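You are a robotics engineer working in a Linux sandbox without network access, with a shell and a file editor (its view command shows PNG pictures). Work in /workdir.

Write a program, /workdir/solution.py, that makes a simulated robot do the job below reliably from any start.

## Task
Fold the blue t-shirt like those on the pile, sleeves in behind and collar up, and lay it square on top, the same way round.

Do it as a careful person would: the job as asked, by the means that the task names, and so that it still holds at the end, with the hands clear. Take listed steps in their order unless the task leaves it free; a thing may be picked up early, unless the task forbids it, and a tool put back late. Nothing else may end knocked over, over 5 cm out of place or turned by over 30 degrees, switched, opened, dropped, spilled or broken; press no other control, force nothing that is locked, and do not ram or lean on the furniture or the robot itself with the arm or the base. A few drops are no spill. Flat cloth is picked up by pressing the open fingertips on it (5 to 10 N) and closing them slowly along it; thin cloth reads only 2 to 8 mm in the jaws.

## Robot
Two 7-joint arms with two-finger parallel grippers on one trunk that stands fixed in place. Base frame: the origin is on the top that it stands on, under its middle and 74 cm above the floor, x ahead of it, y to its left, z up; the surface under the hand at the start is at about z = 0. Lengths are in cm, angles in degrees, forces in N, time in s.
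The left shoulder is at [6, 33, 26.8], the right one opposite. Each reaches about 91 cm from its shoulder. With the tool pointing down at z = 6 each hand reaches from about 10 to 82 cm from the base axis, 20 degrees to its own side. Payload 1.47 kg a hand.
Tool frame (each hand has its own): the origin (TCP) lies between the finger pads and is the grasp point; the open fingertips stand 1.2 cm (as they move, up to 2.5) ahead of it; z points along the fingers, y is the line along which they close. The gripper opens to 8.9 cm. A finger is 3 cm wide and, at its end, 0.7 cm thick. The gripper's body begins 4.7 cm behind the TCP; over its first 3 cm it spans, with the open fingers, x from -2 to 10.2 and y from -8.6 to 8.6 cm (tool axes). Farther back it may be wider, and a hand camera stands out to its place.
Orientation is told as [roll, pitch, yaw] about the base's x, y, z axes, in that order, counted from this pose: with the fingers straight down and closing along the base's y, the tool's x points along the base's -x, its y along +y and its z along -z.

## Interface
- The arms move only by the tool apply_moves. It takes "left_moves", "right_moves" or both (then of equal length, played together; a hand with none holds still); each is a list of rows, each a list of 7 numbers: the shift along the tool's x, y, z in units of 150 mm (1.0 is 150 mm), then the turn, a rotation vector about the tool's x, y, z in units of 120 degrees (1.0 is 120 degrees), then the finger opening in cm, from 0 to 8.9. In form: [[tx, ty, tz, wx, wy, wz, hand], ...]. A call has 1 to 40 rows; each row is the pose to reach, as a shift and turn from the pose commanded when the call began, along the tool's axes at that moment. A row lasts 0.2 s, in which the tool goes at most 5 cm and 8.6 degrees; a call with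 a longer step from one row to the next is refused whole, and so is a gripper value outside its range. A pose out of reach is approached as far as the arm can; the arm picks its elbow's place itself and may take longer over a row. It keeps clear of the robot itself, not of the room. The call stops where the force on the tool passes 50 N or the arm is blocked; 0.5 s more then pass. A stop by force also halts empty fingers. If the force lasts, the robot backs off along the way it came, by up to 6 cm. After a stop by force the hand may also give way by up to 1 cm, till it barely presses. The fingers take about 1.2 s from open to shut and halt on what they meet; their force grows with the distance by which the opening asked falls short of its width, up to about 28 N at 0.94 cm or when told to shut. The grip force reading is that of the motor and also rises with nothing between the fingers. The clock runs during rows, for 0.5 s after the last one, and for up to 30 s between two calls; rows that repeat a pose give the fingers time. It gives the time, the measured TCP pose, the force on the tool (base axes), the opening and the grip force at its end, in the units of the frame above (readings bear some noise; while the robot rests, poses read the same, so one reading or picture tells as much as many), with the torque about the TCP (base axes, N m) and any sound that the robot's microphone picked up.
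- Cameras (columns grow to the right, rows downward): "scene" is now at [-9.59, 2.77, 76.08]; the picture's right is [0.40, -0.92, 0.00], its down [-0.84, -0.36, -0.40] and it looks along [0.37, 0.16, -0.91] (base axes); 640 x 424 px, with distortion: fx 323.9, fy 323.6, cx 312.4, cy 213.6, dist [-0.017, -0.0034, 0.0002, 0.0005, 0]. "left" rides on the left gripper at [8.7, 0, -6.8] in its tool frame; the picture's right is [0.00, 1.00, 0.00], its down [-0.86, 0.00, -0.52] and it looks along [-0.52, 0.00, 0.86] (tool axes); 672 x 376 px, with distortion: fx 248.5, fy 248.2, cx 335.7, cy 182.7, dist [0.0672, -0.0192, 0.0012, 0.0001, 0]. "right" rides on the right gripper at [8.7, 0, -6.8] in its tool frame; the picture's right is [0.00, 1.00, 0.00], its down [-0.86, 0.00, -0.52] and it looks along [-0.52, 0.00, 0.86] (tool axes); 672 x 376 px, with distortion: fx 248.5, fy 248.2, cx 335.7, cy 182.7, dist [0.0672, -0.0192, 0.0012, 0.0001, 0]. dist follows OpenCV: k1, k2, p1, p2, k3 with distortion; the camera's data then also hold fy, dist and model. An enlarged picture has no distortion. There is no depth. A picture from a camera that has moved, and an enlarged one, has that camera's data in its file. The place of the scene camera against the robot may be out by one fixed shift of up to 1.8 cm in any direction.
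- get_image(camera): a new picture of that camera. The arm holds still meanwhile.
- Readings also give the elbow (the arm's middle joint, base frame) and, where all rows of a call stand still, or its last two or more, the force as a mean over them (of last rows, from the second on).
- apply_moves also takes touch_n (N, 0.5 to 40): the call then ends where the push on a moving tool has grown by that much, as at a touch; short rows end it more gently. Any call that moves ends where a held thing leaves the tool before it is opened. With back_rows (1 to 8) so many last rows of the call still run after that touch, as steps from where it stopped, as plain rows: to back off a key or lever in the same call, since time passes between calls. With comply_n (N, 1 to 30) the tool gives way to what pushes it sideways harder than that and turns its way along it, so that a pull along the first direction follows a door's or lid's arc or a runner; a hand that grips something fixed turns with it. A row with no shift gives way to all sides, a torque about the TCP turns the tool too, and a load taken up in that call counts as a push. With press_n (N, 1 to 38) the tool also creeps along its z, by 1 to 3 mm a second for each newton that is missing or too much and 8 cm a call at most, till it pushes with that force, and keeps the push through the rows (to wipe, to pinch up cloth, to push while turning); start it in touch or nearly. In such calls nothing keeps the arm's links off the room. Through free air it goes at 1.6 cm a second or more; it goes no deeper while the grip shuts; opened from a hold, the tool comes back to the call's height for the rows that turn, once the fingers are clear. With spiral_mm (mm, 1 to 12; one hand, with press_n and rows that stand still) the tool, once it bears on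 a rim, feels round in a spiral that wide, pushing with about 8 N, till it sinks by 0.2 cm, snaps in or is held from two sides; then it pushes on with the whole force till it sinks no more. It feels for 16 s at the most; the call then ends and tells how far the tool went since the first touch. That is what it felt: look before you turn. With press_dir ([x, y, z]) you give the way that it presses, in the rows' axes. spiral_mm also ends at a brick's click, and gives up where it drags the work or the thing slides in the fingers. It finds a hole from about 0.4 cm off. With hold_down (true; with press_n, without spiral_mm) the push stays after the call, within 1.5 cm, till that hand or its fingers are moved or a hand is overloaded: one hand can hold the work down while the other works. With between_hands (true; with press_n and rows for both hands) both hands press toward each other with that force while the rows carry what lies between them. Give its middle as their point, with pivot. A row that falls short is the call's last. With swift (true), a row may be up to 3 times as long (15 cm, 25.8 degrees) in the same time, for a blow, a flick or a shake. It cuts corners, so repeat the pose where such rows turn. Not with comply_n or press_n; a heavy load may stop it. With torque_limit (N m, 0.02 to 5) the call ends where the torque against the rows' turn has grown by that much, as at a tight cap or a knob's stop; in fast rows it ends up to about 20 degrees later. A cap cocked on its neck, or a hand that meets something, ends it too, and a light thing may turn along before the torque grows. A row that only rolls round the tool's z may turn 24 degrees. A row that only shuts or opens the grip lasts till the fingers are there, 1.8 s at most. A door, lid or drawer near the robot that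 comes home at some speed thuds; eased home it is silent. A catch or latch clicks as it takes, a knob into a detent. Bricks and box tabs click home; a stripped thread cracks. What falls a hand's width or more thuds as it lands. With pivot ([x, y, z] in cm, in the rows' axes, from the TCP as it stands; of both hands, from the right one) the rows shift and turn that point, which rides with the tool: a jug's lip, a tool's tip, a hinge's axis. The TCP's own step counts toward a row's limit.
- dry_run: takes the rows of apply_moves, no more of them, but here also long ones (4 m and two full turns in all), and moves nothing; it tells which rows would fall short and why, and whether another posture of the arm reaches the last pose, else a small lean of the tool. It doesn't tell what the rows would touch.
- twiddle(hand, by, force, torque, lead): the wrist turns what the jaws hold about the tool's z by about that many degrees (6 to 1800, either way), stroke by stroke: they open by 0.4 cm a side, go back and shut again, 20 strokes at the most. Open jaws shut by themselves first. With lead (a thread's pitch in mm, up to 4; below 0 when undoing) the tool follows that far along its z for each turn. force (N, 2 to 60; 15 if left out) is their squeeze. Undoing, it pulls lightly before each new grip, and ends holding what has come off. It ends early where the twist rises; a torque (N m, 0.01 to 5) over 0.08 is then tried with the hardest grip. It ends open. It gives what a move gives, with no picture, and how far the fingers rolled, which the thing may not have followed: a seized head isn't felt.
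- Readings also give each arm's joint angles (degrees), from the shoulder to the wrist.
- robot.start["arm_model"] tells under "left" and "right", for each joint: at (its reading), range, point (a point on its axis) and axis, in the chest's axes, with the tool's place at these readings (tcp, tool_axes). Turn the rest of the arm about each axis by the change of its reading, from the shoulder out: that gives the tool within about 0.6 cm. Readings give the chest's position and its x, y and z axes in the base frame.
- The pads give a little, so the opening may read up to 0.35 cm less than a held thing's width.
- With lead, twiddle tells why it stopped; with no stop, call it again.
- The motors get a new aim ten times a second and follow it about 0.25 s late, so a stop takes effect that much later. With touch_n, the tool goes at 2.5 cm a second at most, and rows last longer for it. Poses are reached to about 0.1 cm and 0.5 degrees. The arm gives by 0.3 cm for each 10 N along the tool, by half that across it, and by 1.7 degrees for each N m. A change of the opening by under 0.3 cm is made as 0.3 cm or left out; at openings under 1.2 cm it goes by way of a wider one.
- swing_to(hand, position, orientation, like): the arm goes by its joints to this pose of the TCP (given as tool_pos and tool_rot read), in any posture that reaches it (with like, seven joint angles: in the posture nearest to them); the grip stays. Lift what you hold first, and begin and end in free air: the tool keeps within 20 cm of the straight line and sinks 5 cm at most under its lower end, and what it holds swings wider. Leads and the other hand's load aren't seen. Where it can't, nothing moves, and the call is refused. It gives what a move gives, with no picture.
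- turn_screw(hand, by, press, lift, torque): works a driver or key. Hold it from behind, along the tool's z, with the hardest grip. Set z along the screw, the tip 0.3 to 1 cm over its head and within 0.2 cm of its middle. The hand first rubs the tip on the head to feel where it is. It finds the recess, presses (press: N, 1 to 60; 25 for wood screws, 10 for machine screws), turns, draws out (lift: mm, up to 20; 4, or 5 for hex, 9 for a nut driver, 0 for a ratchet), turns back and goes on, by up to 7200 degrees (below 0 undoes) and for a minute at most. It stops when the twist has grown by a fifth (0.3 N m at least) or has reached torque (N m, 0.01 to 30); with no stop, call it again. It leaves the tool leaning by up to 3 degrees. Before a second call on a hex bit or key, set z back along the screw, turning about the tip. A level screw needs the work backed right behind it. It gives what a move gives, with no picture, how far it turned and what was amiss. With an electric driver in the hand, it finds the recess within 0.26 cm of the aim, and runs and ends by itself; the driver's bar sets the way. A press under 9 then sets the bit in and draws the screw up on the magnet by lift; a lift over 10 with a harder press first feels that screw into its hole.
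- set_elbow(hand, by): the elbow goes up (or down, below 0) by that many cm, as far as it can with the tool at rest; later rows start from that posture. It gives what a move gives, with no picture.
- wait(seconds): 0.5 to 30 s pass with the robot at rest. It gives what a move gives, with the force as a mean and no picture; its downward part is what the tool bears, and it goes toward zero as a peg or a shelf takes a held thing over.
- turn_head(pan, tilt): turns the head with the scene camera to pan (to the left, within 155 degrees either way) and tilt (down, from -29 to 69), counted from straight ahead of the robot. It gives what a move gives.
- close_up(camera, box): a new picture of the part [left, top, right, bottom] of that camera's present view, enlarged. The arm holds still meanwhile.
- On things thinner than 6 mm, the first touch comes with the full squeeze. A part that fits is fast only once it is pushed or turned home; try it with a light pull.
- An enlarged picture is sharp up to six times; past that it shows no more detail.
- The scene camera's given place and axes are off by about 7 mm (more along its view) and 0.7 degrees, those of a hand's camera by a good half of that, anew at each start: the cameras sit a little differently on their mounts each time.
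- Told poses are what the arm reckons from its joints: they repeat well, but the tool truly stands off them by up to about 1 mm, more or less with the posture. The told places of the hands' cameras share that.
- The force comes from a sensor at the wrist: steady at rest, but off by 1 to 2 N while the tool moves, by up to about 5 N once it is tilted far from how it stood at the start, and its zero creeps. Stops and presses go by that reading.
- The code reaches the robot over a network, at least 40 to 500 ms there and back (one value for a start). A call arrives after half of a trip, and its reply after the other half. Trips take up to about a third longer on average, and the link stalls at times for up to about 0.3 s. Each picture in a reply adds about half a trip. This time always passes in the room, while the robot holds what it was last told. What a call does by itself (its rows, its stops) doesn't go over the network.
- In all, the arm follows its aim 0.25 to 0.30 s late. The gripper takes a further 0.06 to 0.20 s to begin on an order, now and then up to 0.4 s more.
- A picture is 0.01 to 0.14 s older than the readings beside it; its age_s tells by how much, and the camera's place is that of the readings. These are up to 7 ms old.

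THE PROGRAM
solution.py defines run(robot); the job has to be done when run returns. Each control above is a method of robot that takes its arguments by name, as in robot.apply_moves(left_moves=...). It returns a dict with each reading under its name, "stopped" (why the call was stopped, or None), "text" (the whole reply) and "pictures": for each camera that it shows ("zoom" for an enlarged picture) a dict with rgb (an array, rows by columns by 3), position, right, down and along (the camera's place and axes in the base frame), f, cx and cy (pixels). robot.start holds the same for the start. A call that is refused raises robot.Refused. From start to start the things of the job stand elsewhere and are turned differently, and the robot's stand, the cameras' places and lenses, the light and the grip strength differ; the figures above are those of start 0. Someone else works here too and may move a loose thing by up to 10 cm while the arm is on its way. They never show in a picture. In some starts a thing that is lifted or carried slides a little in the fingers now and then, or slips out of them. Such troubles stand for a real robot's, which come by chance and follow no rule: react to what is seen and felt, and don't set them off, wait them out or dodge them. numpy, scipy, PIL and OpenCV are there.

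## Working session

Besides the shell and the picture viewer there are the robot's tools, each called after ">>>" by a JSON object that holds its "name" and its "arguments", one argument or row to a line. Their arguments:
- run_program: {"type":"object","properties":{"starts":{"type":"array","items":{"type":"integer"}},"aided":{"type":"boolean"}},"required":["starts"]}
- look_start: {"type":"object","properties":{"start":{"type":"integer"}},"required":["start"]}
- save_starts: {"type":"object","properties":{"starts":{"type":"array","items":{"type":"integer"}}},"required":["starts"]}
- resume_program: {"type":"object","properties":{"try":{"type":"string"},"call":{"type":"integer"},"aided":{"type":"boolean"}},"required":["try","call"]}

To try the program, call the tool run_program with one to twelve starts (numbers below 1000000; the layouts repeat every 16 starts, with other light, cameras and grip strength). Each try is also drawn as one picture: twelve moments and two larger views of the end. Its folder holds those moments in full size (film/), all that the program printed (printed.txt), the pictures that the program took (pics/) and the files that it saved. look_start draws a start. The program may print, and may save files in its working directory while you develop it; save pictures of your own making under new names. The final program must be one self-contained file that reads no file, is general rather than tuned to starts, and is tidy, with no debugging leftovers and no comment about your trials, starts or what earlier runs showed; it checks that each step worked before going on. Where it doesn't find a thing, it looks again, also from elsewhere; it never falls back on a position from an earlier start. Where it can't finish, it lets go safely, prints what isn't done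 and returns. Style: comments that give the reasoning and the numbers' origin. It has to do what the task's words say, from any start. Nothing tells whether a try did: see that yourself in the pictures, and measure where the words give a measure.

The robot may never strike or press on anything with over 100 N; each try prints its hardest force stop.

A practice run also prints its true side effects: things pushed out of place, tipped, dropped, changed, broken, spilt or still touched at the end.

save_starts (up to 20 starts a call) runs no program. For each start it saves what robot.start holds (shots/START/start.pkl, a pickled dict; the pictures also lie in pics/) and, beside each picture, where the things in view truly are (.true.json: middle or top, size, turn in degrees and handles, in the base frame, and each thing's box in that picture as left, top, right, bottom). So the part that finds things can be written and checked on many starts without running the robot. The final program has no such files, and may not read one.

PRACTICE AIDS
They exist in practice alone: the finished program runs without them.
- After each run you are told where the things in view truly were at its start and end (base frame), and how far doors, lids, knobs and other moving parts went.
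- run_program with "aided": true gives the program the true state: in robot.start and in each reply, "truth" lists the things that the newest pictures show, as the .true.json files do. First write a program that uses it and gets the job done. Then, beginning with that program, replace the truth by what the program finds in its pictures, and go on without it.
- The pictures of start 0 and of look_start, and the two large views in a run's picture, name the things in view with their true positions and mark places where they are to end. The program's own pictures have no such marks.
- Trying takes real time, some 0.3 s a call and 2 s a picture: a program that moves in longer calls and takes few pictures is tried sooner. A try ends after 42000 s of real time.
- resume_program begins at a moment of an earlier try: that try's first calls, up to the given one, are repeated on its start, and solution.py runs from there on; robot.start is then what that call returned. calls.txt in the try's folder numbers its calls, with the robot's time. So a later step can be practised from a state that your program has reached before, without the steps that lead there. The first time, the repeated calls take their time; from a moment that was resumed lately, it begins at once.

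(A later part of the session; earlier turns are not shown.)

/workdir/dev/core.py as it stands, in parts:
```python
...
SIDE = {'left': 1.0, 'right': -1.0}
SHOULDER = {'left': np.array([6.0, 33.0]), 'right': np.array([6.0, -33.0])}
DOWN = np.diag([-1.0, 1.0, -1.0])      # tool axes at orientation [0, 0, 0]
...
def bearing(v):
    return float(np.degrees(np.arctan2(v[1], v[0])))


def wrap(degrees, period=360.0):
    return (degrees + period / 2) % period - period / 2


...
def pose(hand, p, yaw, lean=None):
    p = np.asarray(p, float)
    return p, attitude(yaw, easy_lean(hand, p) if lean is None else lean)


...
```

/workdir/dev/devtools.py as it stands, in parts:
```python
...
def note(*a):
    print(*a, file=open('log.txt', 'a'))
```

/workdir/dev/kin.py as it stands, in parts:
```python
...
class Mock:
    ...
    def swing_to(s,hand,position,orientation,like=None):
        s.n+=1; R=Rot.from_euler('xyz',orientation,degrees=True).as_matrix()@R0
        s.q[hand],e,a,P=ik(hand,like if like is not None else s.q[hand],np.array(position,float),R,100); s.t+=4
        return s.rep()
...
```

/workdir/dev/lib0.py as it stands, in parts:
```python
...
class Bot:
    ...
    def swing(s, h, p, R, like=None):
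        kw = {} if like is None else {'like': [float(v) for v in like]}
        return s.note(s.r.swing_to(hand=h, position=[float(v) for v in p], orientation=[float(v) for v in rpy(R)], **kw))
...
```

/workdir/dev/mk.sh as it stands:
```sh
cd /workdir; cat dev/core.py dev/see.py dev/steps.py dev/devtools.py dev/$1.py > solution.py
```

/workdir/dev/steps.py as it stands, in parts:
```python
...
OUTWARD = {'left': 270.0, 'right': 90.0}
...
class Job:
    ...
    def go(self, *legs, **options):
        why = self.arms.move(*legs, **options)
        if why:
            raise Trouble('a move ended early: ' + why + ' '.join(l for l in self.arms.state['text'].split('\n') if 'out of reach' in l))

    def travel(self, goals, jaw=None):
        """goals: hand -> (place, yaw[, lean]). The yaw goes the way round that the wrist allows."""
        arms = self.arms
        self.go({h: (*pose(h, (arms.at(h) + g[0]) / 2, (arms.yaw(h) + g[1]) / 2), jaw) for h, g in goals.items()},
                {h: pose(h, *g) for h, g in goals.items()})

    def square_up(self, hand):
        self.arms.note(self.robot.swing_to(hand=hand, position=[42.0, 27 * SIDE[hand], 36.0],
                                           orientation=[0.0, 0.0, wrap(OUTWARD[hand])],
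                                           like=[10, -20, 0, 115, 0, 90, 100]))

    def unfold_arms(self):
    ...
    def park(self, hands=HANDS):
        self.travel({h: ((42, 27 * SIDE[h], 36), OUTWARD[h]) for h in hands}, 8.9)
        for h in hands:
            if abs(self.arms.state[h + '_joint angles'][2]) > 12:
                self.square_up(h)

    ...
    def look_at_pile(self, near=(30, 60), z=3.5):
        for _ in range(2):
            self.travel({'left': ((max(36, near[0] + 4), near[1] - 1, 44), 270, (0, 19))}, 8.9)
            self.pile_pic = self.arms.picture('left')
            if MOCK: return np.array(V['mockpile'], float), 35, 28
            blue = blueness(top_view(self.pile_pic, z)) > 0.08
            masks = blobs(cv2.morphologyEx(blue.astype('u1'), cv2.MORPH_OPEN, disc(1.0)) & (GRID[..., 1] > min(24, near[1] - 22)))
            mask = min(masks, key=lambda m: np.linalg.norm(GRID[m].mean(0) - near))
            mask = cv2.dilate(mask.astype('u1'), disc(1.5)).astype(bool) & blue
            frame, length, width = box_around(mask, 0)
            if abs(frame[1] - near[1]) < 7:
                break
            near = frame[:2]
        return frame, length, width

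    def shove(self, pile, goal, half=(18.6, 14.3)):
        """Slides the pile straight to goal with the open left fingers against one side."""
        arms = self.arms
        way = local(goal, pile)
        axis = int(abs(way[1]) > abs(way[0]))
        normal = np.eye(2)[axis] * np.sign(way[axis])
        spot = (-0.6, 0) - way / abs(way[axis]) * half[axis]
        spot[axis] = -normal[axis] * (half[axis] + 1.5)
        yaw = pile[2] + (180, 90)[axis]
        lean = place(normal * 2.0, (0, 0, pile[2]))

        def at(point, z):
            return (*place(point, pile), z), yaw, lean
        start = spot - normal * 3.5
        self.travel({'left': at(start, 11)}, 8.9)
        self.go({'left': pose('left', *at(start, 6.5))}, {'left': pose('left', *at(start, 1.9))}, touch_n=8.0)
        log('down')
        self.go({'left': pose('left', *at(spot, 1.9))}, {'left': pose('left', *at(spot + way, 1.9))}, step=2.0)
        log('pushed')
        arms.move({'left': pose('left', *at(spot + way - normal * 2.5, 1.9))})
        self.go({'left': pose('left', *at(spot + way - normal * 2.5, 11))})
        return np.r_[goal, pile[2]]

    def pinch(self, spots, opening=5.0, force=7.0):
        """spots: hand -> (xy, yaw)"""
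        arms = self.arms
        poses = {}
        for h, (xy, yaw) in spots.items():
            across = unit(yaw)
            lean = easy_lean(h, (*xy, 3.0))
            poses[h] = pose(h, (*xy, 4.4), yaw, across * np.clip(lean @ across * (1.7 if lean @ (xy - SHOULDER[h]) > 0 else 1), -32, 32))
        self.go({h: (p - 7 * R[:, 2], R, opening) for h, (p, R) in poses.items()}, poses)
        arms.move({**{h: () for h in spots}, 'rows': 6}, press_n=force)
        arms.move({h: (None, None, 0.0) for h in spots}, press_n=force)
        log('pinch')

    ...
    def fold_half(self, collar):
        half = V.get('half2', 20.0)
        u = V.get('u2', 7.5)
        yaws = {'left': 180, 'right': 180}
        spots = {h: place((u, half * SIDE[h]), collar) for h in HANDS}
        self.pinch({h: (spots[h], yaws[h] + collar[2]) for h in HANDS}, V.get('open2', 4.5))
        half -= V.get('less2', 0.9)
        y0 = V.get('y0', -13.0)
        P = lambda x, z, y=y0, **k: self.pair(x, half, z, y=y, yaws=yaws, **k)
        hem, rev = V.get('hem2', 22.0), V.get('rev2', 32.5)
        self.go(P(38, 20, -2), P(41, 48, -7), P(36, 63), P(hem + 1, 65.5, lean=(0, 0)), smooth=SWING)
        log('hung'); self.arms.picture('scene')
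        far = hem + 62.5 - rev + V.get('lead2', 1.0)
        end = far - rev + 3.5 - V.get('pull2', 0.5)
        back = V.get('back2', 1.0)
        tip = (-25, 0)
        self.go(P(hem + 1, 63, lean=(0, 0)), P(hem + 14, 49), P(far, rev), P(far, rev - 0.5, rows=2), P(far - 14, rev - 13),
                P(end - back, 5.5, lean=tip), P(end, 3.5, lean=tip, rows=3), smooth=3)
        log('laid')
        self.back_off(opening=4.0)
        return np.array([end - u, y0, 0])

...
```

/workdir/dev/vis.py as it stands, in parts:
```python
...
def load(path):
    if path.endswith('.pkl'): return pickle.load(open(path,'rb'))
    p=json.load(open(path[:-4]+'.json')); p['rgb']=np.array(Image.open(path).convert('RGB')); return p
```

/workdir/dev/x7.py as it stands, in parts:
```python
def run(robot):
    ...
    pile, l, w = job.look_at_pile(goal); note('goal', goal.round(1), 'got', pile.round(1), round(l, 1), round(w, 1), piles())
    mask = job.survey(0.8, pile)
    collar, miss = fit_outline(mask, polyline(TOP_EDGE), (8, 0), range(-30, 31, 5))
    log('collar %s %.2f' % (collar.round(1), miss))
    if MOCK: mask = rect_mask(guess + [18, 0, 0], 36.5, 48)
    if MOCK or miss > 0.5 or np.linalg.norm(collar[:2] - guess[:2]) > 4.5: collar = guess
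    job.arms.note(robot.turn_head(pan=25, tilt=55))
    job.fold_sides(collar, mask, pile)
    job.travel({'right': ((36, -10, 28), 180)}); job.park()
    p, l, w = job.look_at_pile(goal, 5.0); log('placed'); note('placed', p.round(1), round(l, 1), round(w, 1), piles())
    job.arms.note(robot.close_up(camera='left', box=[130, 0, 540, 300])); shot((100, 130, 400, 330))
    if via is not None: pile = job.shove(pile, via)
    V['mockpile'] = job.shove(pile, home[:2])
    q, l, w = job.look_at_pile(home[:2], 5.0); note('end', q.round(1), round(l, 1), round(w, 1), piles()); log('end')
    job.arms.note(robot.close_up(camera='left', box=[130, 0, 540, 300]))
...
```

```bash
cd /workdir && python3 - <<'E'
s=open('dev/steps.py').read()
s=s.replace('''    def square_up(self, hand):
        self.arms.note(self.robot.swing_to(hand=hand, position=[42.0, 27 * SIDE[hand], 36.0],
                                           orientation=[0.0, 0.0, wrap(OUTWARD[hand])],
                                           like=[10, -20, 0, 115, 0, 90, 100]))
''','''    def swing(self, hand, p, yaw, lean=None):
        """Goes by the joints, into the posture with the elbow straight above the arm's line."""
        p, R = pose(hand, p, yaw, lean)
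        out = bearing(p[:2] - SHOULDER[hand])
        self.arms.note(self.robot.swing_to(
            hand=hand, position=p.tolist(), like=[out, -15, 0, 120, 0, 70, float(np.clip(180 + out - yaw, -170, 170))],
            orientation=Rotation.from_matrix(R @ DOWN.T).as_euler('xyz', degrees=True).tolist()))

    def square_up(self, hand):
        self.swing(hand, (42, 27 * SIDE[hand], 36), OUTWARD[hand])
''')
s=s.replace("        self.travel({'left': at(start, 11)}, 8.9)\n","        self.swing('left', *at(start, 17))\n        self.go({'left': (*pose('left', *at(start, 9)), 8.9)})\n")
s=s.replace("self.go({'left': pose('left', *at(start, 6.5))}, {'left': pose('left', *at(start, 1.9))}, touch_n=8.0)","self.go({'left': pose('left', *at(start, 1.9))}, touch_n=8.0)")
s=s.replace("self.go({'left': pose('left', *at(spot + way - normal * 2.5, 11))})","self.go({'left': pose('left', *at(spot + way - normal * 2.5, 14))})")
s=s.replace("            self.travel({'left': ((max(36, near[0] + 4), near[1] - 1, 44), 270, (0, 19))}, 8.9)","            self.swing('left', (max(36, near[0] + 4), near[1] - 1, 44), 270, (0, 19))")
s=s.replace("(1.7 if lean @ (xy - SHOULDER[h]) > 0 else 1), -32, 32)","(1.2 if lean @ (xy - SHOULDER[h]) > 0 else 0.7), -32, 32)")
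s=s.replace("V.get('y0', -13.0)","V.get('y0', -10.0)").replace("V.get('hem2', 22.0)","V.get('hem2', 22.5)")
s=s.replace("self.go({h: (p - 7 * R[:, 2], R, opening)","self.go({h: (p + [0, 0, 6], R, opening)")
open('dev/steps.py','w').write(s)
s=open('dev/x7.py').read()
s=s.replace("job.travel({'right': ((36, -10, 28), 180)}); job.park()","job.park(['left']); job.park()")
open('dev/x7.py','w').write(s)
E
python3 -c "
import pickle
for s in (0,1): d=pickle.load(open(f'/workdir/shots/{s}/start.pkl','rb')); print(d['right_joint angles'],d['right_tool_pos'],d['right_tool_rot'])"
sh dev/mk.sh x7; for s in 0 1 2 3 8 14 ; do echo "== $s"; python3 dev/kin.py $s 2>&1 | tail -12; done
```

```text
[25.0, 5.8, 13.4, 99.1, -1.4, 75.3, -141.3] [46.27, -1.99, 29.56] [0.0, 0.0, 0.0]
[81.5, -27.7, -48.5, 120.8, -20.8, 79.1, -139.4] [42.44, -18.4, 30.34] [0.0, 0.0, 0.0]
== 0
  File "/workdir/dev/kin.py", line 86, in <module>
    ns['run'](m); print('sim time',m.t)
    ~~~~~~~~~^^^
  File "<string>", line 471, in run
  File "<string>", line 381, in fold_half
  File "<string>", line 252, in go
  File "<string>", line 124, in move
  File "<string>", line 94, in play
  File "/workdir/dev/kin.py", line 51, in apply_moves
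    assert np.degrees((Rot.from_rotvec(np.radians(r[3:6]*120))*Rot.from_rotvec(np.radians(prev[h][3:6]*120)).inv()).magnitude())<=(24 if np.abs(r[3:5]-prev[h][3:5]).max()<1e-3 else 8.6*k), 'turn'
           ^^^^^^^^^^^^^^^^^^^^^^^^^^^^^^^^^^^^^^^^^^^^^^^^^^^^^^^^^^^^^^^^^^^^^^^^^^^^^^^^^^^^^^^^^^^^^^^^^^^^^^^^^^^^^^^^^^^^^^^^^^^^^^^^^^^^^^^^^^^^^^^^^^^^^^^^^^^^^^^^^^^^^^^^^^^^^^^^
AssertionError: turn
== 1
  File "/workdir/dev/kin.py", line 86, in <module>
    ns['run'](m); print('sim time',m.t)
    ~~~~~~~~~^^^
  File "<string>", line 471, in run
  File "<string>", line 381, in fold_half
  File "<string>", line 252, in go
  File "<string>", line 124, in move
  File "<string>", line 94, in play
  File "/workdir/dev/kin.py", line 51, in apply_moves
    assert np.degrees((Rot.from_rotvec(np.radians(r[3:6]*120))*Rot.from_rotvec(np.radians(prev[h][3:6]*120)).inv()).magnitude())<=(24 if np.abs(r[3:5]-prev[h][3:5]).max()<1e-3 else 8.6*k), 'turn'
           ^^^^^^^^^^^^^^^^^^^^^^^^^^^^^^^^^^^^^^^^^^^^^^^^^^^^^^^^^^^^^^^^^^^^^^^^^^^^^^^^^^^^^^^^^^^^^^^^^^^^^^^^^^^^^^^^^^^^^^^^^^^^^^^^^^^^^^^^^^^^^^^^^^^^^^^^^^^^^^^^^^^^^^^^^^^^^^^^
AssertionError: turn
== 2
  File "/workdir/dev/kin.py", line 86, in <module>
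    ns['run'](m); print('sim time',m.t)
    ~~~~~~~~~^^^
  File "<string>", line 471, in run
  File "<string>", line 381, in fold_half
  File "<string>", line 252, in go
  File "<string>", line 124, in move
  File "<string>", line 94, in play
  File "/workdir/dev/kin.py", line 51, in apply_moves
    assert np.degrees((Rot.from_rotvec(np.radians(r[3:6]*120))*Rot.from_rotvec(np.radians(prev[h][3:6]*120)).inv()).magnitude())<=(24 if np.abs(r[3:5]-prev[h][3:5]).max()<1e-3 else 8.6*k), 'turn'
           ^^^^^^^^^^^^^^^^^^^^^^^^^^^^^^^^^^^^^^^^^^^^^^^^^^^^^^^^^^^^^^^^^^^^^^^^^^^^^^^^^^^^^^^^^^^^^^^^^^^^^^^^^^^^^^^^^^^^^^^^^^^^^^^^^^^^^^^^^^^^^^^^^^^^^^^^^^^^^^^^^^^^^^^^^^^^^^^^
AssertionError: turn
== 3
  File "/workdir/dev/kin.py", line 86, in <module>
    ns['run'](m); print('sim time',m.t)
    ~~~~~~~~~^^^
  File "<string>", line 471, in run
  File "<string>", line 381, in fold_half
  File "<string>", line 252, in go
  File "<string>", line 124, in move
  File "<string>", line 94, in play
  File "/workdir/dev/kin.py", line 51, in apply_moves
    assert np.degrees((Rot.from_rotvec(np.radians(r[3:6]*120))*Rot.from_rotvec(np.radians(prev[h][3:6]*120)).inv()).magnitude())<=(24 if np.abs(r[3:5]-prev[h][3:5]).max()<1e-3 else 8.6*k), 'turn'
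           ^^^^^^^^^^^^^^^^^^^^^^^^^^^^^^^^^^^^^^^^^^^^^^^^^^^^^^^^^^^^^^^^^^^^^^^^^^^^^^^^^^^^^^^^^^^^^^^^^^^^^^^^^^^^^^^^^^^^^^^^^^^^^^^^^^^^^^^^^^^^^^^^^^^^^^^^^^^^^^^^^^^^^^^^^^^^^^^^
AssertionError: turn
== 8
  File "/workdir/dev/kin.py", line 86, in <module>
    ns['run'](m); print('sim time',m.t)
    ~~~~~~~~~^^^
  File "<string>", line 471, in run
  File "<string>", line 381, in fold_half
  File "<string>", line 252, in go
  File "<string>", line 124, in move
  File "<string>", line 94, in play
  File "/workdir/dev/kin.py", line 51, in apply_moves
    assert np.degrees((Rot.from_rotvec(np.radians(r[3:6]*120))*Rot.from_rotvec(np.radians(prev[h][3:6]*120)).inv()).magnitude())<=(24 if np.abs(r[3:5]-prev[h][3:5]).max()<1e-3 else 8.6*k), 'turn'
           ^^^^^^^^^^^^^^^^^^^^^^^^^^^^^^^^^^^^^^^^^^^^^^^^^^^^^^^^^^^^^^^^^^^^^^^^^^^^^^^^^^^^^^^^^^^^^^^^^^^^^^^^^^^^^^^^^^^^^^^^^^^^^^^^^^^^^^^^^^^^^^^^^^^^^^^^^^^^^^^^^^^^^^^^^^^^^^^^
AssertionError: turn
== 14
  File "/workdir/dev/kin.py", line 86, in <module>
    ns['run'](m); print('sim time',m.t)
    ~~~~~~~~~^^^
  File "<string>", line 471, in run
  File "<string>", line 381, in fold_half
  File "<string>", line 252, in go
  File "<string>", line 124, in move
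  File "<string>", line 94, in play
  File "/workdir/dev/kin.py", line 51, in apply_moves
    assert np.degrees((Rot.from_rotvec(np.radians(r[3:6]*120))*Rot.from_rotvec(np.radians(prev[h][3:6]*120)).inv()).magnitude())<=(24 if np.abs(r[3:5]-prev[h][3:5]).max()<1e-3 else 8.6*k), 'turn'
           ^^^^^^^^^^^^^^^^^^^^^^^^^^^^^^^^^^^^^^^^^^^^^^^^^^^^^^^^^^^^^^^^^^^^^^^^^^^^^^^^^^^^^^^^^^^^^^^^^^^^^^^^^^^^^^^^^^^^^^^^^^^^^^^^^^^^^^^^^^^^^^^^^^^^^^^^^^^^^^^^^^^^^^^^^^^^^^^^
AssertionError: turn
```

```bash
cd /workdir && python3 dev/kin.py 0 v 2>&1 | grep -E "mock call" | cut -c1-130 | tail -14
```

```text
   mock call 11 left err=0 ang=0 ex=26 ey=55 j4=123 j4m=119 j6=107 j7=174 j5=91 gap=43 [51. 21. 14.] J7
   mock call 11 right err=0 ang=0 ex=14 ey=-23 j4=130 j4m=126 j6=49 j7=104 j5=0 gap=43 [ 51. -21.  14.]
   mock call 12 left err=0 ang=7 ex=27 ey=54 j4=119 j4m=102 j6=174 j7=174 j5=86 gap=45 [42. 27. 36.] REACH J6 J7
   mock call 12 right err=0 ang=0 ex=0 ey=-24 j4=127 j4m=117 j6=85 j7=104 j5=1 gap=45 [ 42. -27.  36.]
   mock call 15 left err=25 ang=65 ex=34 ey=40 j4=164 j4m=106 j6=178 j7=174 j5=75 gap=52 [28. 30. 26.] REACH J6 J7
   mock call 15 right err=0 ang=0 ex=-1 ey=-23 j4=159 j4m=121 j6=82 j7=94 j5=3 gap=52 [ 36. -20.   4.]
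   mock call 16 left err=0 ang=0 ex=35 ey=36 j4=164 j4m=164 j6=178 j7=174 j5=35 gap=53 [28. 30. 26.] J6 J7
   mock call 16 right err=0 ang=0 ex=9 ey=-23 j4=159 j4m=159 j6=26 j7=25 j5=2 gap=53 [ 36. -20.   4.]
   mock call 17 left err=0 ang=0 ex=35 ey=36 j4=164 j4m=164 j6=178 j7=174 j5=35 gap=53 [28. 30. 26.] J6 J7
   mock call 17 right err=0 ang=0 ex=9 ey=-23 j4=159 j4m=159 j6=26 j7=25 j5=1 gap=53 [ 36. -20.   4.]
   mock call 18 left err=19 ang=125 ex=14 ey=43 j4=164 j4m=24 j6=178 j7=174 j5=89 gap=41 [28. 16. 64.] REACH J6 J7
   mock call 18 right err=0 ang=0 ex=-1 ey=-23 j4=159 j4m=40 j6=150 j7=25 j5=4 gap=41 [ 23. -29.  65.]
   mock call 20 left err=20 ang=116 ex=15 ey=51 j4=147 j4m=24 j6=178 j7=174 j5=91 gap=38 [27. 12.  6.] REACH J6 J7
   mock call 20 right err=0 ang=0 ex=-1 ey=-30 j4=165 j4m=40 j6=150 j7=16 j5=4 gap=38 [ 24. -29.   6.]
```

```bash
cd /workdir && ls dev runs | head -80
```

```text
dev:
core.py
devtools.py
e1.py
e2.py
e3.py
e4.py
e5.py
kin.py
lib0.py
mk.sh
mont.py
o.py
see.py
steps.py
steps_old15.py
vis.py
x1.py
x2.py
x3.py
x4.py
x5.py
x6.py
x7.py

runs:
002_start1
003_start3
004_start3
005_start3
005_start7
005_start9
006_start3
006_start7
006_start9
007_start12
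007_start13
007_start2
007_start3
007_start7
007_start9
008_start0
008_start1
008_start10
008_start2
008_start5
008_start8
009_start0
009_start1
009_start2
009_start3
009_start5
009_start8
010_start3
011_start8
012_start1
013_start0
013_start1
013_start2
013_start3
013_start4
013_start5
013_start7
013_start8
014_start0
014_start1
014_start10
014_start11
014_start13
014_start14
014_start2
014_start3
014_start6
014_start7
014_start8
014_start9
015_start0
015_start1
015_start14
015_start2
```

```bash
cd /workdir && cat dev/core.py
```

```text
import cv2
import numpy as np
from scipy import ndimage, optimize
from scipy.spatial.transform import Rotation

HANDS = ('left', 'right')
SIDE = {'left': 1.0, 'right': -1.0}
SHOULDER = {'left': np.array([6.0, 33.0]), 'right': np.array([6.0, -33.0])}
DOWN = np.diag([-1.0, 1.0, -1.0])      # tool axes at orientation [0, 0, 0]


class Trouble(Exception):
    """A step did not work out."""


def unit(degrees):
    return np.array([np.cos(np.radians(degrees)), np.sin(np.radians(degrees))])


def bearing(v):
    return float(np.degrees(np.arctan2(v[1], v[0])))


def wrap(degrees, period=360.0):
    return (degrees + period / 2) % period - period / 2


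def attitude(yaw, lean=(0.0, 0.0)):
    """Tool axes: fingers down, turned by yaw, then their tips swung toward the
    level vector `lean` by its length in degrees."""
    swing = Rotation.from_rotvec(np.radians([lean[1], -lean[0], 0.0]))
    return (swing * Rotation.from_euler('z', yaw, degrees=True)).as_matrix() @ DOWN


def easy_lean(hand, p):
    """The lean that keeps the wrist where the arm is at ease."""
    out = np.asarray(p[:2], float) - SHOULDER[hand]
    r = np.linalg.norm(out)
    near = np.interp(p[2], [3, 15, 40, 55], [29, 34, 34, 26])
    far = np.interp(p[2], [3, 25, 40, 52, 60, 72], [66, 63, 55, 44, 30, 5])
    angle = -min(32.0, 2.2 * max(0.0, near - r)) * (p[2] < 56) + min(65.0, 2.0 * max(0.0, r - far))
    return out / r * angle


def pose(hand, p, yaw, lean=None):
    p = np.asarray(p, float)
    return p, attitude(yaw, easy_lean(hand, p) if lean is None else lean)


class Arms:
    """Moves in base-frame poses on top of the robot's relative rows."""

    def __init__(self, robot):
        self.robot = robot
        self.state = robot.start
        self.jaw = {h: robot.start[h + '_width'] if robot.start[h + '_width'] > 2 else 0.0 for h in HANDS}

    def note(self, reply):
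        if 'left_tool_pos' in reply:
            self.state = reply
        return reply

    def at(self, hand):
        return np.array(self.state[hand + '_tool_pos'], float)

    def axes(self, hand):
        return Rotation.from_euler('xyz', self.state[hand + '_tool_rot'], degrees=True).as_matrix() @ DOWN

    def yaw(self, hand):
        R = self.axes(hand) @ DOWN.T
        middle = 195 - 35 * SIDE[hand]
        return middle + wrap(np.degrees(np.arctan2(R[1, 0] - R[0, 1], R[0, 0] + R[1, 1])) - middle)

    def width(self, hand):
        return self.state[hand + '_width']

    def force(self, hand):
        return np.array(self.state[hand + '_wrist_force'], float)

    def picture(self, camera):
        return self.note(self.robot.get_image(camera=camera))['pictures'][camera]

    def play(self, tracks, **options):
        count = len(next(iter(tracks.values())))
        for first in range(0, count, 40):
            moves = {}
            for hand, track in tracks.items():
                p0, R0 = self.at(hand), self.axes(hand)
                moves[hand + '_moves'] = [
                    [*(R0.T @ (p - p0) / 15).tolist(),
                     *(Rotation.from_matrix(R0.T @ R).as_rotvec(degrees=True) / 120).tolist(),
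                     float(np.clip(jaw, 0, 8.9))] for p, R, jaw in track[first:first + 40]]
                self.jaw[hand] = moves[hand + '_moves'][-1][6]
            reply = self.note(self.robot.apply_moves(**moves, **options))
            if reply['stopped'] or 'out of reach' in reply['text']:
                return reply['stopped'] or 'out of reach'
        return None

    def move(self, *legs, step=4.6, smooth=1, **options):
        """legs: dicts hand -> (place, axes[, jaw]); None keeps a value."""
        hands = [h for h in HANDS if any(h in leg for leg in legs)]
        now = {h: (self.at(h), self.axes(h), self.jaw[h]) for h in hands}
        tracks = {h: [now[h]] * (smooth - 1) for h in hands}
        for leg in legs:
            goal = {h: tuple(a if b is None else b for a, b in zip(now[h], (*leg.get(h, ()), None, None, None)))
                    for h in hands}
            goal = {h: (np.asarray(p, float), R, jaw) for h, (p, R, jaw) in goal.items()}
            spin = {h: Rotation.from_matrix(goal[h][1] @ now[h][1].T).as_rotvec() for h in hands}
            rows = int(np.ceil(max([leg.get('rows', 1)] +
                                   [np.linalg.norm(goal[h][0] - now[h][0]) / leg.get('step', step) for h in hands] +
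                                   [np.degrees(np.linalg.norm(spin[h])) / 8.0 for h in hands])))
            for h in hands:
                for f in np.arange(1, rows + 1) / rows:
                    tracks[h].append((now[h][0] + f * (goal[h][0] - now[h][0]),
                                      Rotation.from_rotvec(f * spin[h]).as_matrix() @ now[h][1],
                                      now[h][2] + f * (goal[h][2] - now[h][2])))
            now = goal
        if smooth > 1:
            for h in hands:
                t = tracks[h] + [now[h]] * (smooth - 1)
                tracks[h] = [(np.mean([r[0] for r in w], axis=0),
                              Rotation.from_matrix([r[1] for r in w]).mean().as_matrix(), w[smooth // 2][2])
                             for w in (t[i:i + smooth] for i in range(len(t) - smooth + 1))]
        return self.play(tracks, **options)
```

```bash
cd /workdir && cat dev/steps.py
```

```text
TOP_EDGE = [(5.0, -19), (1.7, -9.2), (0, -7.3), (1.5, -5), (2.2, 0), (1.5, 5), (0, 7.3), (1.7, 9.2), (5.0, 19)]
OUTWARD = {'left': 270.0, 'right': 90.0}
SWING = 6
FOLD = 14.3
PILE_TOP = 3.9


class Job:
    def __init__(self, robot):
        self.robot = robot
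        self.arms = Arms(robot)

    def go(self, *legs, **options):
        why = self.arms.move(*legs, **options)
        if why:
            raise Trouble('a move ended early: ' + why + ' '.join(l for l in self.arms.state['text'].split('\n') if 'out of reach' in l))

    def travel(self, goals, jaw=None):
        """goals: hand -> (place, yaw[, lean]). The yaw goes the way round that the wrist allows."""
        arms = self.arms
        self.go({h: (*pose(h, (arms.at(h) + g[0]) / 2, (arms.yaw(h) + g[1]) / 2), jaw) for h, g in goals.items()},
                {h: pose(h, *g) for h, g in goals.items()})

    def swing(self, hand, p, yaw, lean=None):
        """Goes by the joints, into the posture with the elbow straight above the arm's line."""
        p, R = pose(hand, p, yaw, lean)
        out = bearing(p[:2] - SHOULDER[hand])
        self.arms.note(self.robot.swing_to(
            hand=hand, position=p.tolist(), like=[out, -15, 0, 120, 0, 70, float(np.clip(180 + out - yaw, -170, 170))],
            orientation=Rotation.from_matrix(R @ DOWN.T).as_euler('xyz', degrees=True).tolist()))

    def square_up(self, hand):
        self.swing(hand, (42, 27 * SIDE[hand], 36), OUTWARD[hand])

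    def unfold_arms(self):
        for hand in HANDS[::-1]:
            self.square_up(hand)

    def park(self, hands=HANDS):
        self.travel({h: ((42, 27 * SIDE[h], 36), OUTWARD[h]) for h in hands}, 8.9)
        for h in hands:
            if abs(self.arms.state[h + '_joint angles'][2]) > 12:
                self.square_up(h)

    def survey(self, z=0.4, pile=None):
        self.park()
        self.pics = [self.arms.picture(h) for h in HANDS]
        blue = np.where(GRID[..., 1] > 0, *[blueness(top_view(p, z)) for p in self.pics]) > 0.08
        found = blobs(blue & (GRID[..., 1] < 43) & (True if pile is None else local(GRID, pile)[..., 1] < -16.5))
        return found[0]

    def look_at_pile(self, near=(30, 60), z=3.5):
        for _ in range(2):
            self.swing('left', (max(36, near[0] + 4), near[1] - 1, 44), 270, (0, 19))
            self.pile_pic = self.arms.picture('left')
            if MOCK: return np.array(V['mockpile'], float), 35, 28
            blue = blueness(top_view(self.pile_pic, z)) > 0.08
            masks = blobs(cv2.morphologyEx(blue.astype('u1'), cv2.MORPH_OPEN, disc(1.0)) & (GRID[..., 1] > min(24, near[1] - 22)))
            mask = min(masks, key=lambda m: np.linalg.norm(GRID[m].mean(0) - near))
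            mask = cv2.dilate(mask.astype('u1'), disc(1.5)).astype(bool) & blue
            frame, length, width = box_around(mask, 0)
            if abs(frame[1] - near[1]) < 7:
                break
            near = frame[:2]
        return frame, length, width

    def shove(self, pile, goal, half=(18.6, 14.3)):
        """Slides the pile straight to goal with the open left fingers against one side."""
        arms = self.arms
        way = local(goal, pile)
        axis = int(abs(way[1]) > abs(way[0]))
        normal = np.eye(2)[axis] * np.sign(way[axis])
        spot = (-0.6, 0) - way / abs(way[axis]) * half[axis]
        spot[axis] = -normal[axis] * (half[axis] + 1.5)
        yaw = pile[2] + (180, 90)[axis]
        lean = place(normal * 2.0, (0, 0, pile[2]))

        def at(point, z):
            return (*place(point, pile), z), yaw, lean
        start = spot - normal * 3.5
        self.swing('left', *at(start, 17))
        self.go({'left': (*pose('left', *at(start, 9)), 8.9)})
        self.go({'left': pose('left', *at(start, 1.9))}, touch_n=8.0)
        log('down')
        self.go({'left': pose('left', *at(spot, 1.9))}, {'left': pose('left', *at(spot + way, 1.9))}, step=2.0)
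        log('pushed')
        arms.move({'left': pose('left', *at(spot + way - normal * 2.5, 1.9))})
        self.go({'left': pose('left', *at(spot + way - normal * 2.5, 14))})
        return np.r_[goal, pile[2]]

    def pinch(self, spots, opening=5.0, force=7.0):
        """spots: hand -> (xy, yaw)"""
        arms = self.arms
        poses = {}
        for h, (xy, yaw) in spots.items():
            across = unit(yaw)
            lean = easy_lean(h, (*xy, 3.0))
            poses[h] = pose(h, (*xy, 4.4), yaw, across * np.clip(lean @ across * (1.2 if lean @ (xy - SHOULDER[h]) > 0 else 0.7), -32, 32))
        self.go({h: (p + [0, 0, 6], R, opening) for h, (p, R) in poses.items()}, poses)
        arms.move({**{h: () for h in spots}, 'rows': 6}, press_n=force)
        arms.move({h: (None, None, 0.0) for h in spots}, press_n=force)
        log('pinch')

    def let_go(self, hands=HANDS, opening=4.0):
        arms = self.arms
        self.go({h: (None, None, opening) for h in hands},
                {h: (arms.at(h) + [0, 0, 9],) for h in hands})

    def back_off(self, hands=HANDS, opening=3.0):
        arms = self.arms
        self.go({h: (None, None, opening) for h in hands}, {h: (arms.at(h) - 8 * arms.axes(h)[:, 2],) for h in hands})

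    @staticmethod
    def pair(x, half, z, y=0.0, yaws=OUTWARD, lean=None, **extra):
        return {**{h: pose(h, (x, y + half * SIDE[h], z), yaws[h], lean) for h in HANDS}, **extra}

    def shake_out(self, mask):
        points = GRID[cv2.erode(mask.astype('u1'), disc(2.6)) > 0]
        spots = {h: points[np.argmax(points @ unit(42 * SIDE[h]))] for h in HANDS}
        half = np.linalg.norm(spots['left'] - spots['right']) / 2
        self.pinch({h: (spots[h], OUTWARD[h]) for h in HANDS})
        self.go(self.pair(46, half, 25), self.pair(41, half, 52), self.pair(29, half, 54, rows=4), self.pair(29, half, 54, rows=3),
                self.pair(54, half, 27), self.pair(51, half, 5), smooth=SWING)
        log('laid')
        self.let_go()

    def fold_half(self, collar):
        half = V.get('half2', 20.0)
        u = V.get('u2', 7.5)
        yaws = {'left': 180, 'right': 180}
        spots = {h: place((u, half * SIDE[h]), collar) for h in HANDS}
        self.pinch({h: (spots[h], yaws[h] + collar[2]) for h in HANDS}, V.get('open2', 4.5))
        half -= V.get('less2', 0.9)
        y0 = V.get('y0', -10.0)
        P = lambda x, z, y=y0, **k: self.pair(x, half, z, y=y, yaws=yaws, **k)
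        hem, rev = V.get('hem2', 22.5), V.get('rev2', 32.5)
        self.go(P(38, 20, -2), P(41, 48, -7), P(36, 63), P(hem + 1, 65.5, lean=(0, 0)), smooth=SWING)
        log('hung'); self.arms.picture('scene')
        far = hem + 62.5 - rev + V.get('lead2', 1.0)
        end = far - rev + 3.5 - V.get('pull2', 0.5)
        back = V.get('back2', 1.0)
        tip = (-25, 0)
        self.go(P(hem + 1, 63, lean=(0, 0)), P(hem + 14, 49), P(far, rev), P(far, rev - 0.5, rows=2), P(far - 14, rev - 13),
                P(end - back, 5.5, lean=tip), P(end, 3.5, lean=tip, rows=3), smooth=3)
        log('laid')
        self.back_off(opening=4.0)
        return np.array([end - u, y0, 0])

    def fold_sides(self, collar, mask, pile):
        arms = self.arms
        line = np.stack([np.arange(10, 55, 0.25), np.full(180, -FOLD)], -1)
        length = line[inside_by(mask)(place(line, collar)) > 0][-1, 0]
        ends = {'right': V.get('u3', 8.5), 'left': length - V.get('in3', 3.0)}
        log('grips %s L=%.1f' % (collar.round(1), length))
        spots = {h: place((ends[h], -FOLD), collar) for h in HANDS}
        self.travel({'right': ((spots['right'][0] + 2, spots['right'][1] - 2, 16), 180), 'left': ((spots['left'][0] - 3, spots['left'][1] + 8, 18), 180)})
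        self.pinch({h: (spots[h], 180 + collar[2]) for h in HANDS}, V.get('open3', 5.0), V.get('force3', 8.0))
        ends['left'] += V.get('taut3', 0.3)

        def S(frame, v, z, right, left=None, **extra):
            side = unit(frame[2] + 90)
            leg = {}
            for h, lean in (('right', right), ('left', left)):
                p = np.r_[place((ends[h] - length / 2, v), frame), z]
                leg[h] = pose(h, p, 180 + frame[2], None if lean is None else side * lean)
            return {**leg, **extra}
        start = np.r_[place((length / 2, -FOLD), collar), collar[2]]
        between = lambda f, y: np.array([start[0] + f * (pile[0] - start[0]), y, start[2] + f * (pile[2] - start[2])])
        top = V.get('top3', 45)
        legs = [S(between(0.1, start[1] + 11), 0, 16, None), S(between(0.4, start[1] + 23), 0, 32, 25), S(between(0.8, 9), 0, top - 1, 55),
                S(pile, -9, top, 70)]
        if top < 50: legs.append(S(pile, 3, top - 1, 70))
        turn = V.get('turn3', 15.0) - 2.3
        z = V.get('rev3', 31.0) + PILE_TOP - 1.5
        self.go(*legs, S(pile, turn, z, 70, 0), S(pile, turn, z - 0.5, 70, 0), smooth=4)
        log('far'); arms.picture('scene')
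        lean = V.get('lean3', 35)
        self.go(S(pile, -3.5, z - 15, 50, 15), S(pile, -V.get('end3', 13.2), PILE_TOP + 3.6, lean, lean), smooth=3)
        log('laid')
        self.back_off(opening=V.get('release3', 3.0))
```

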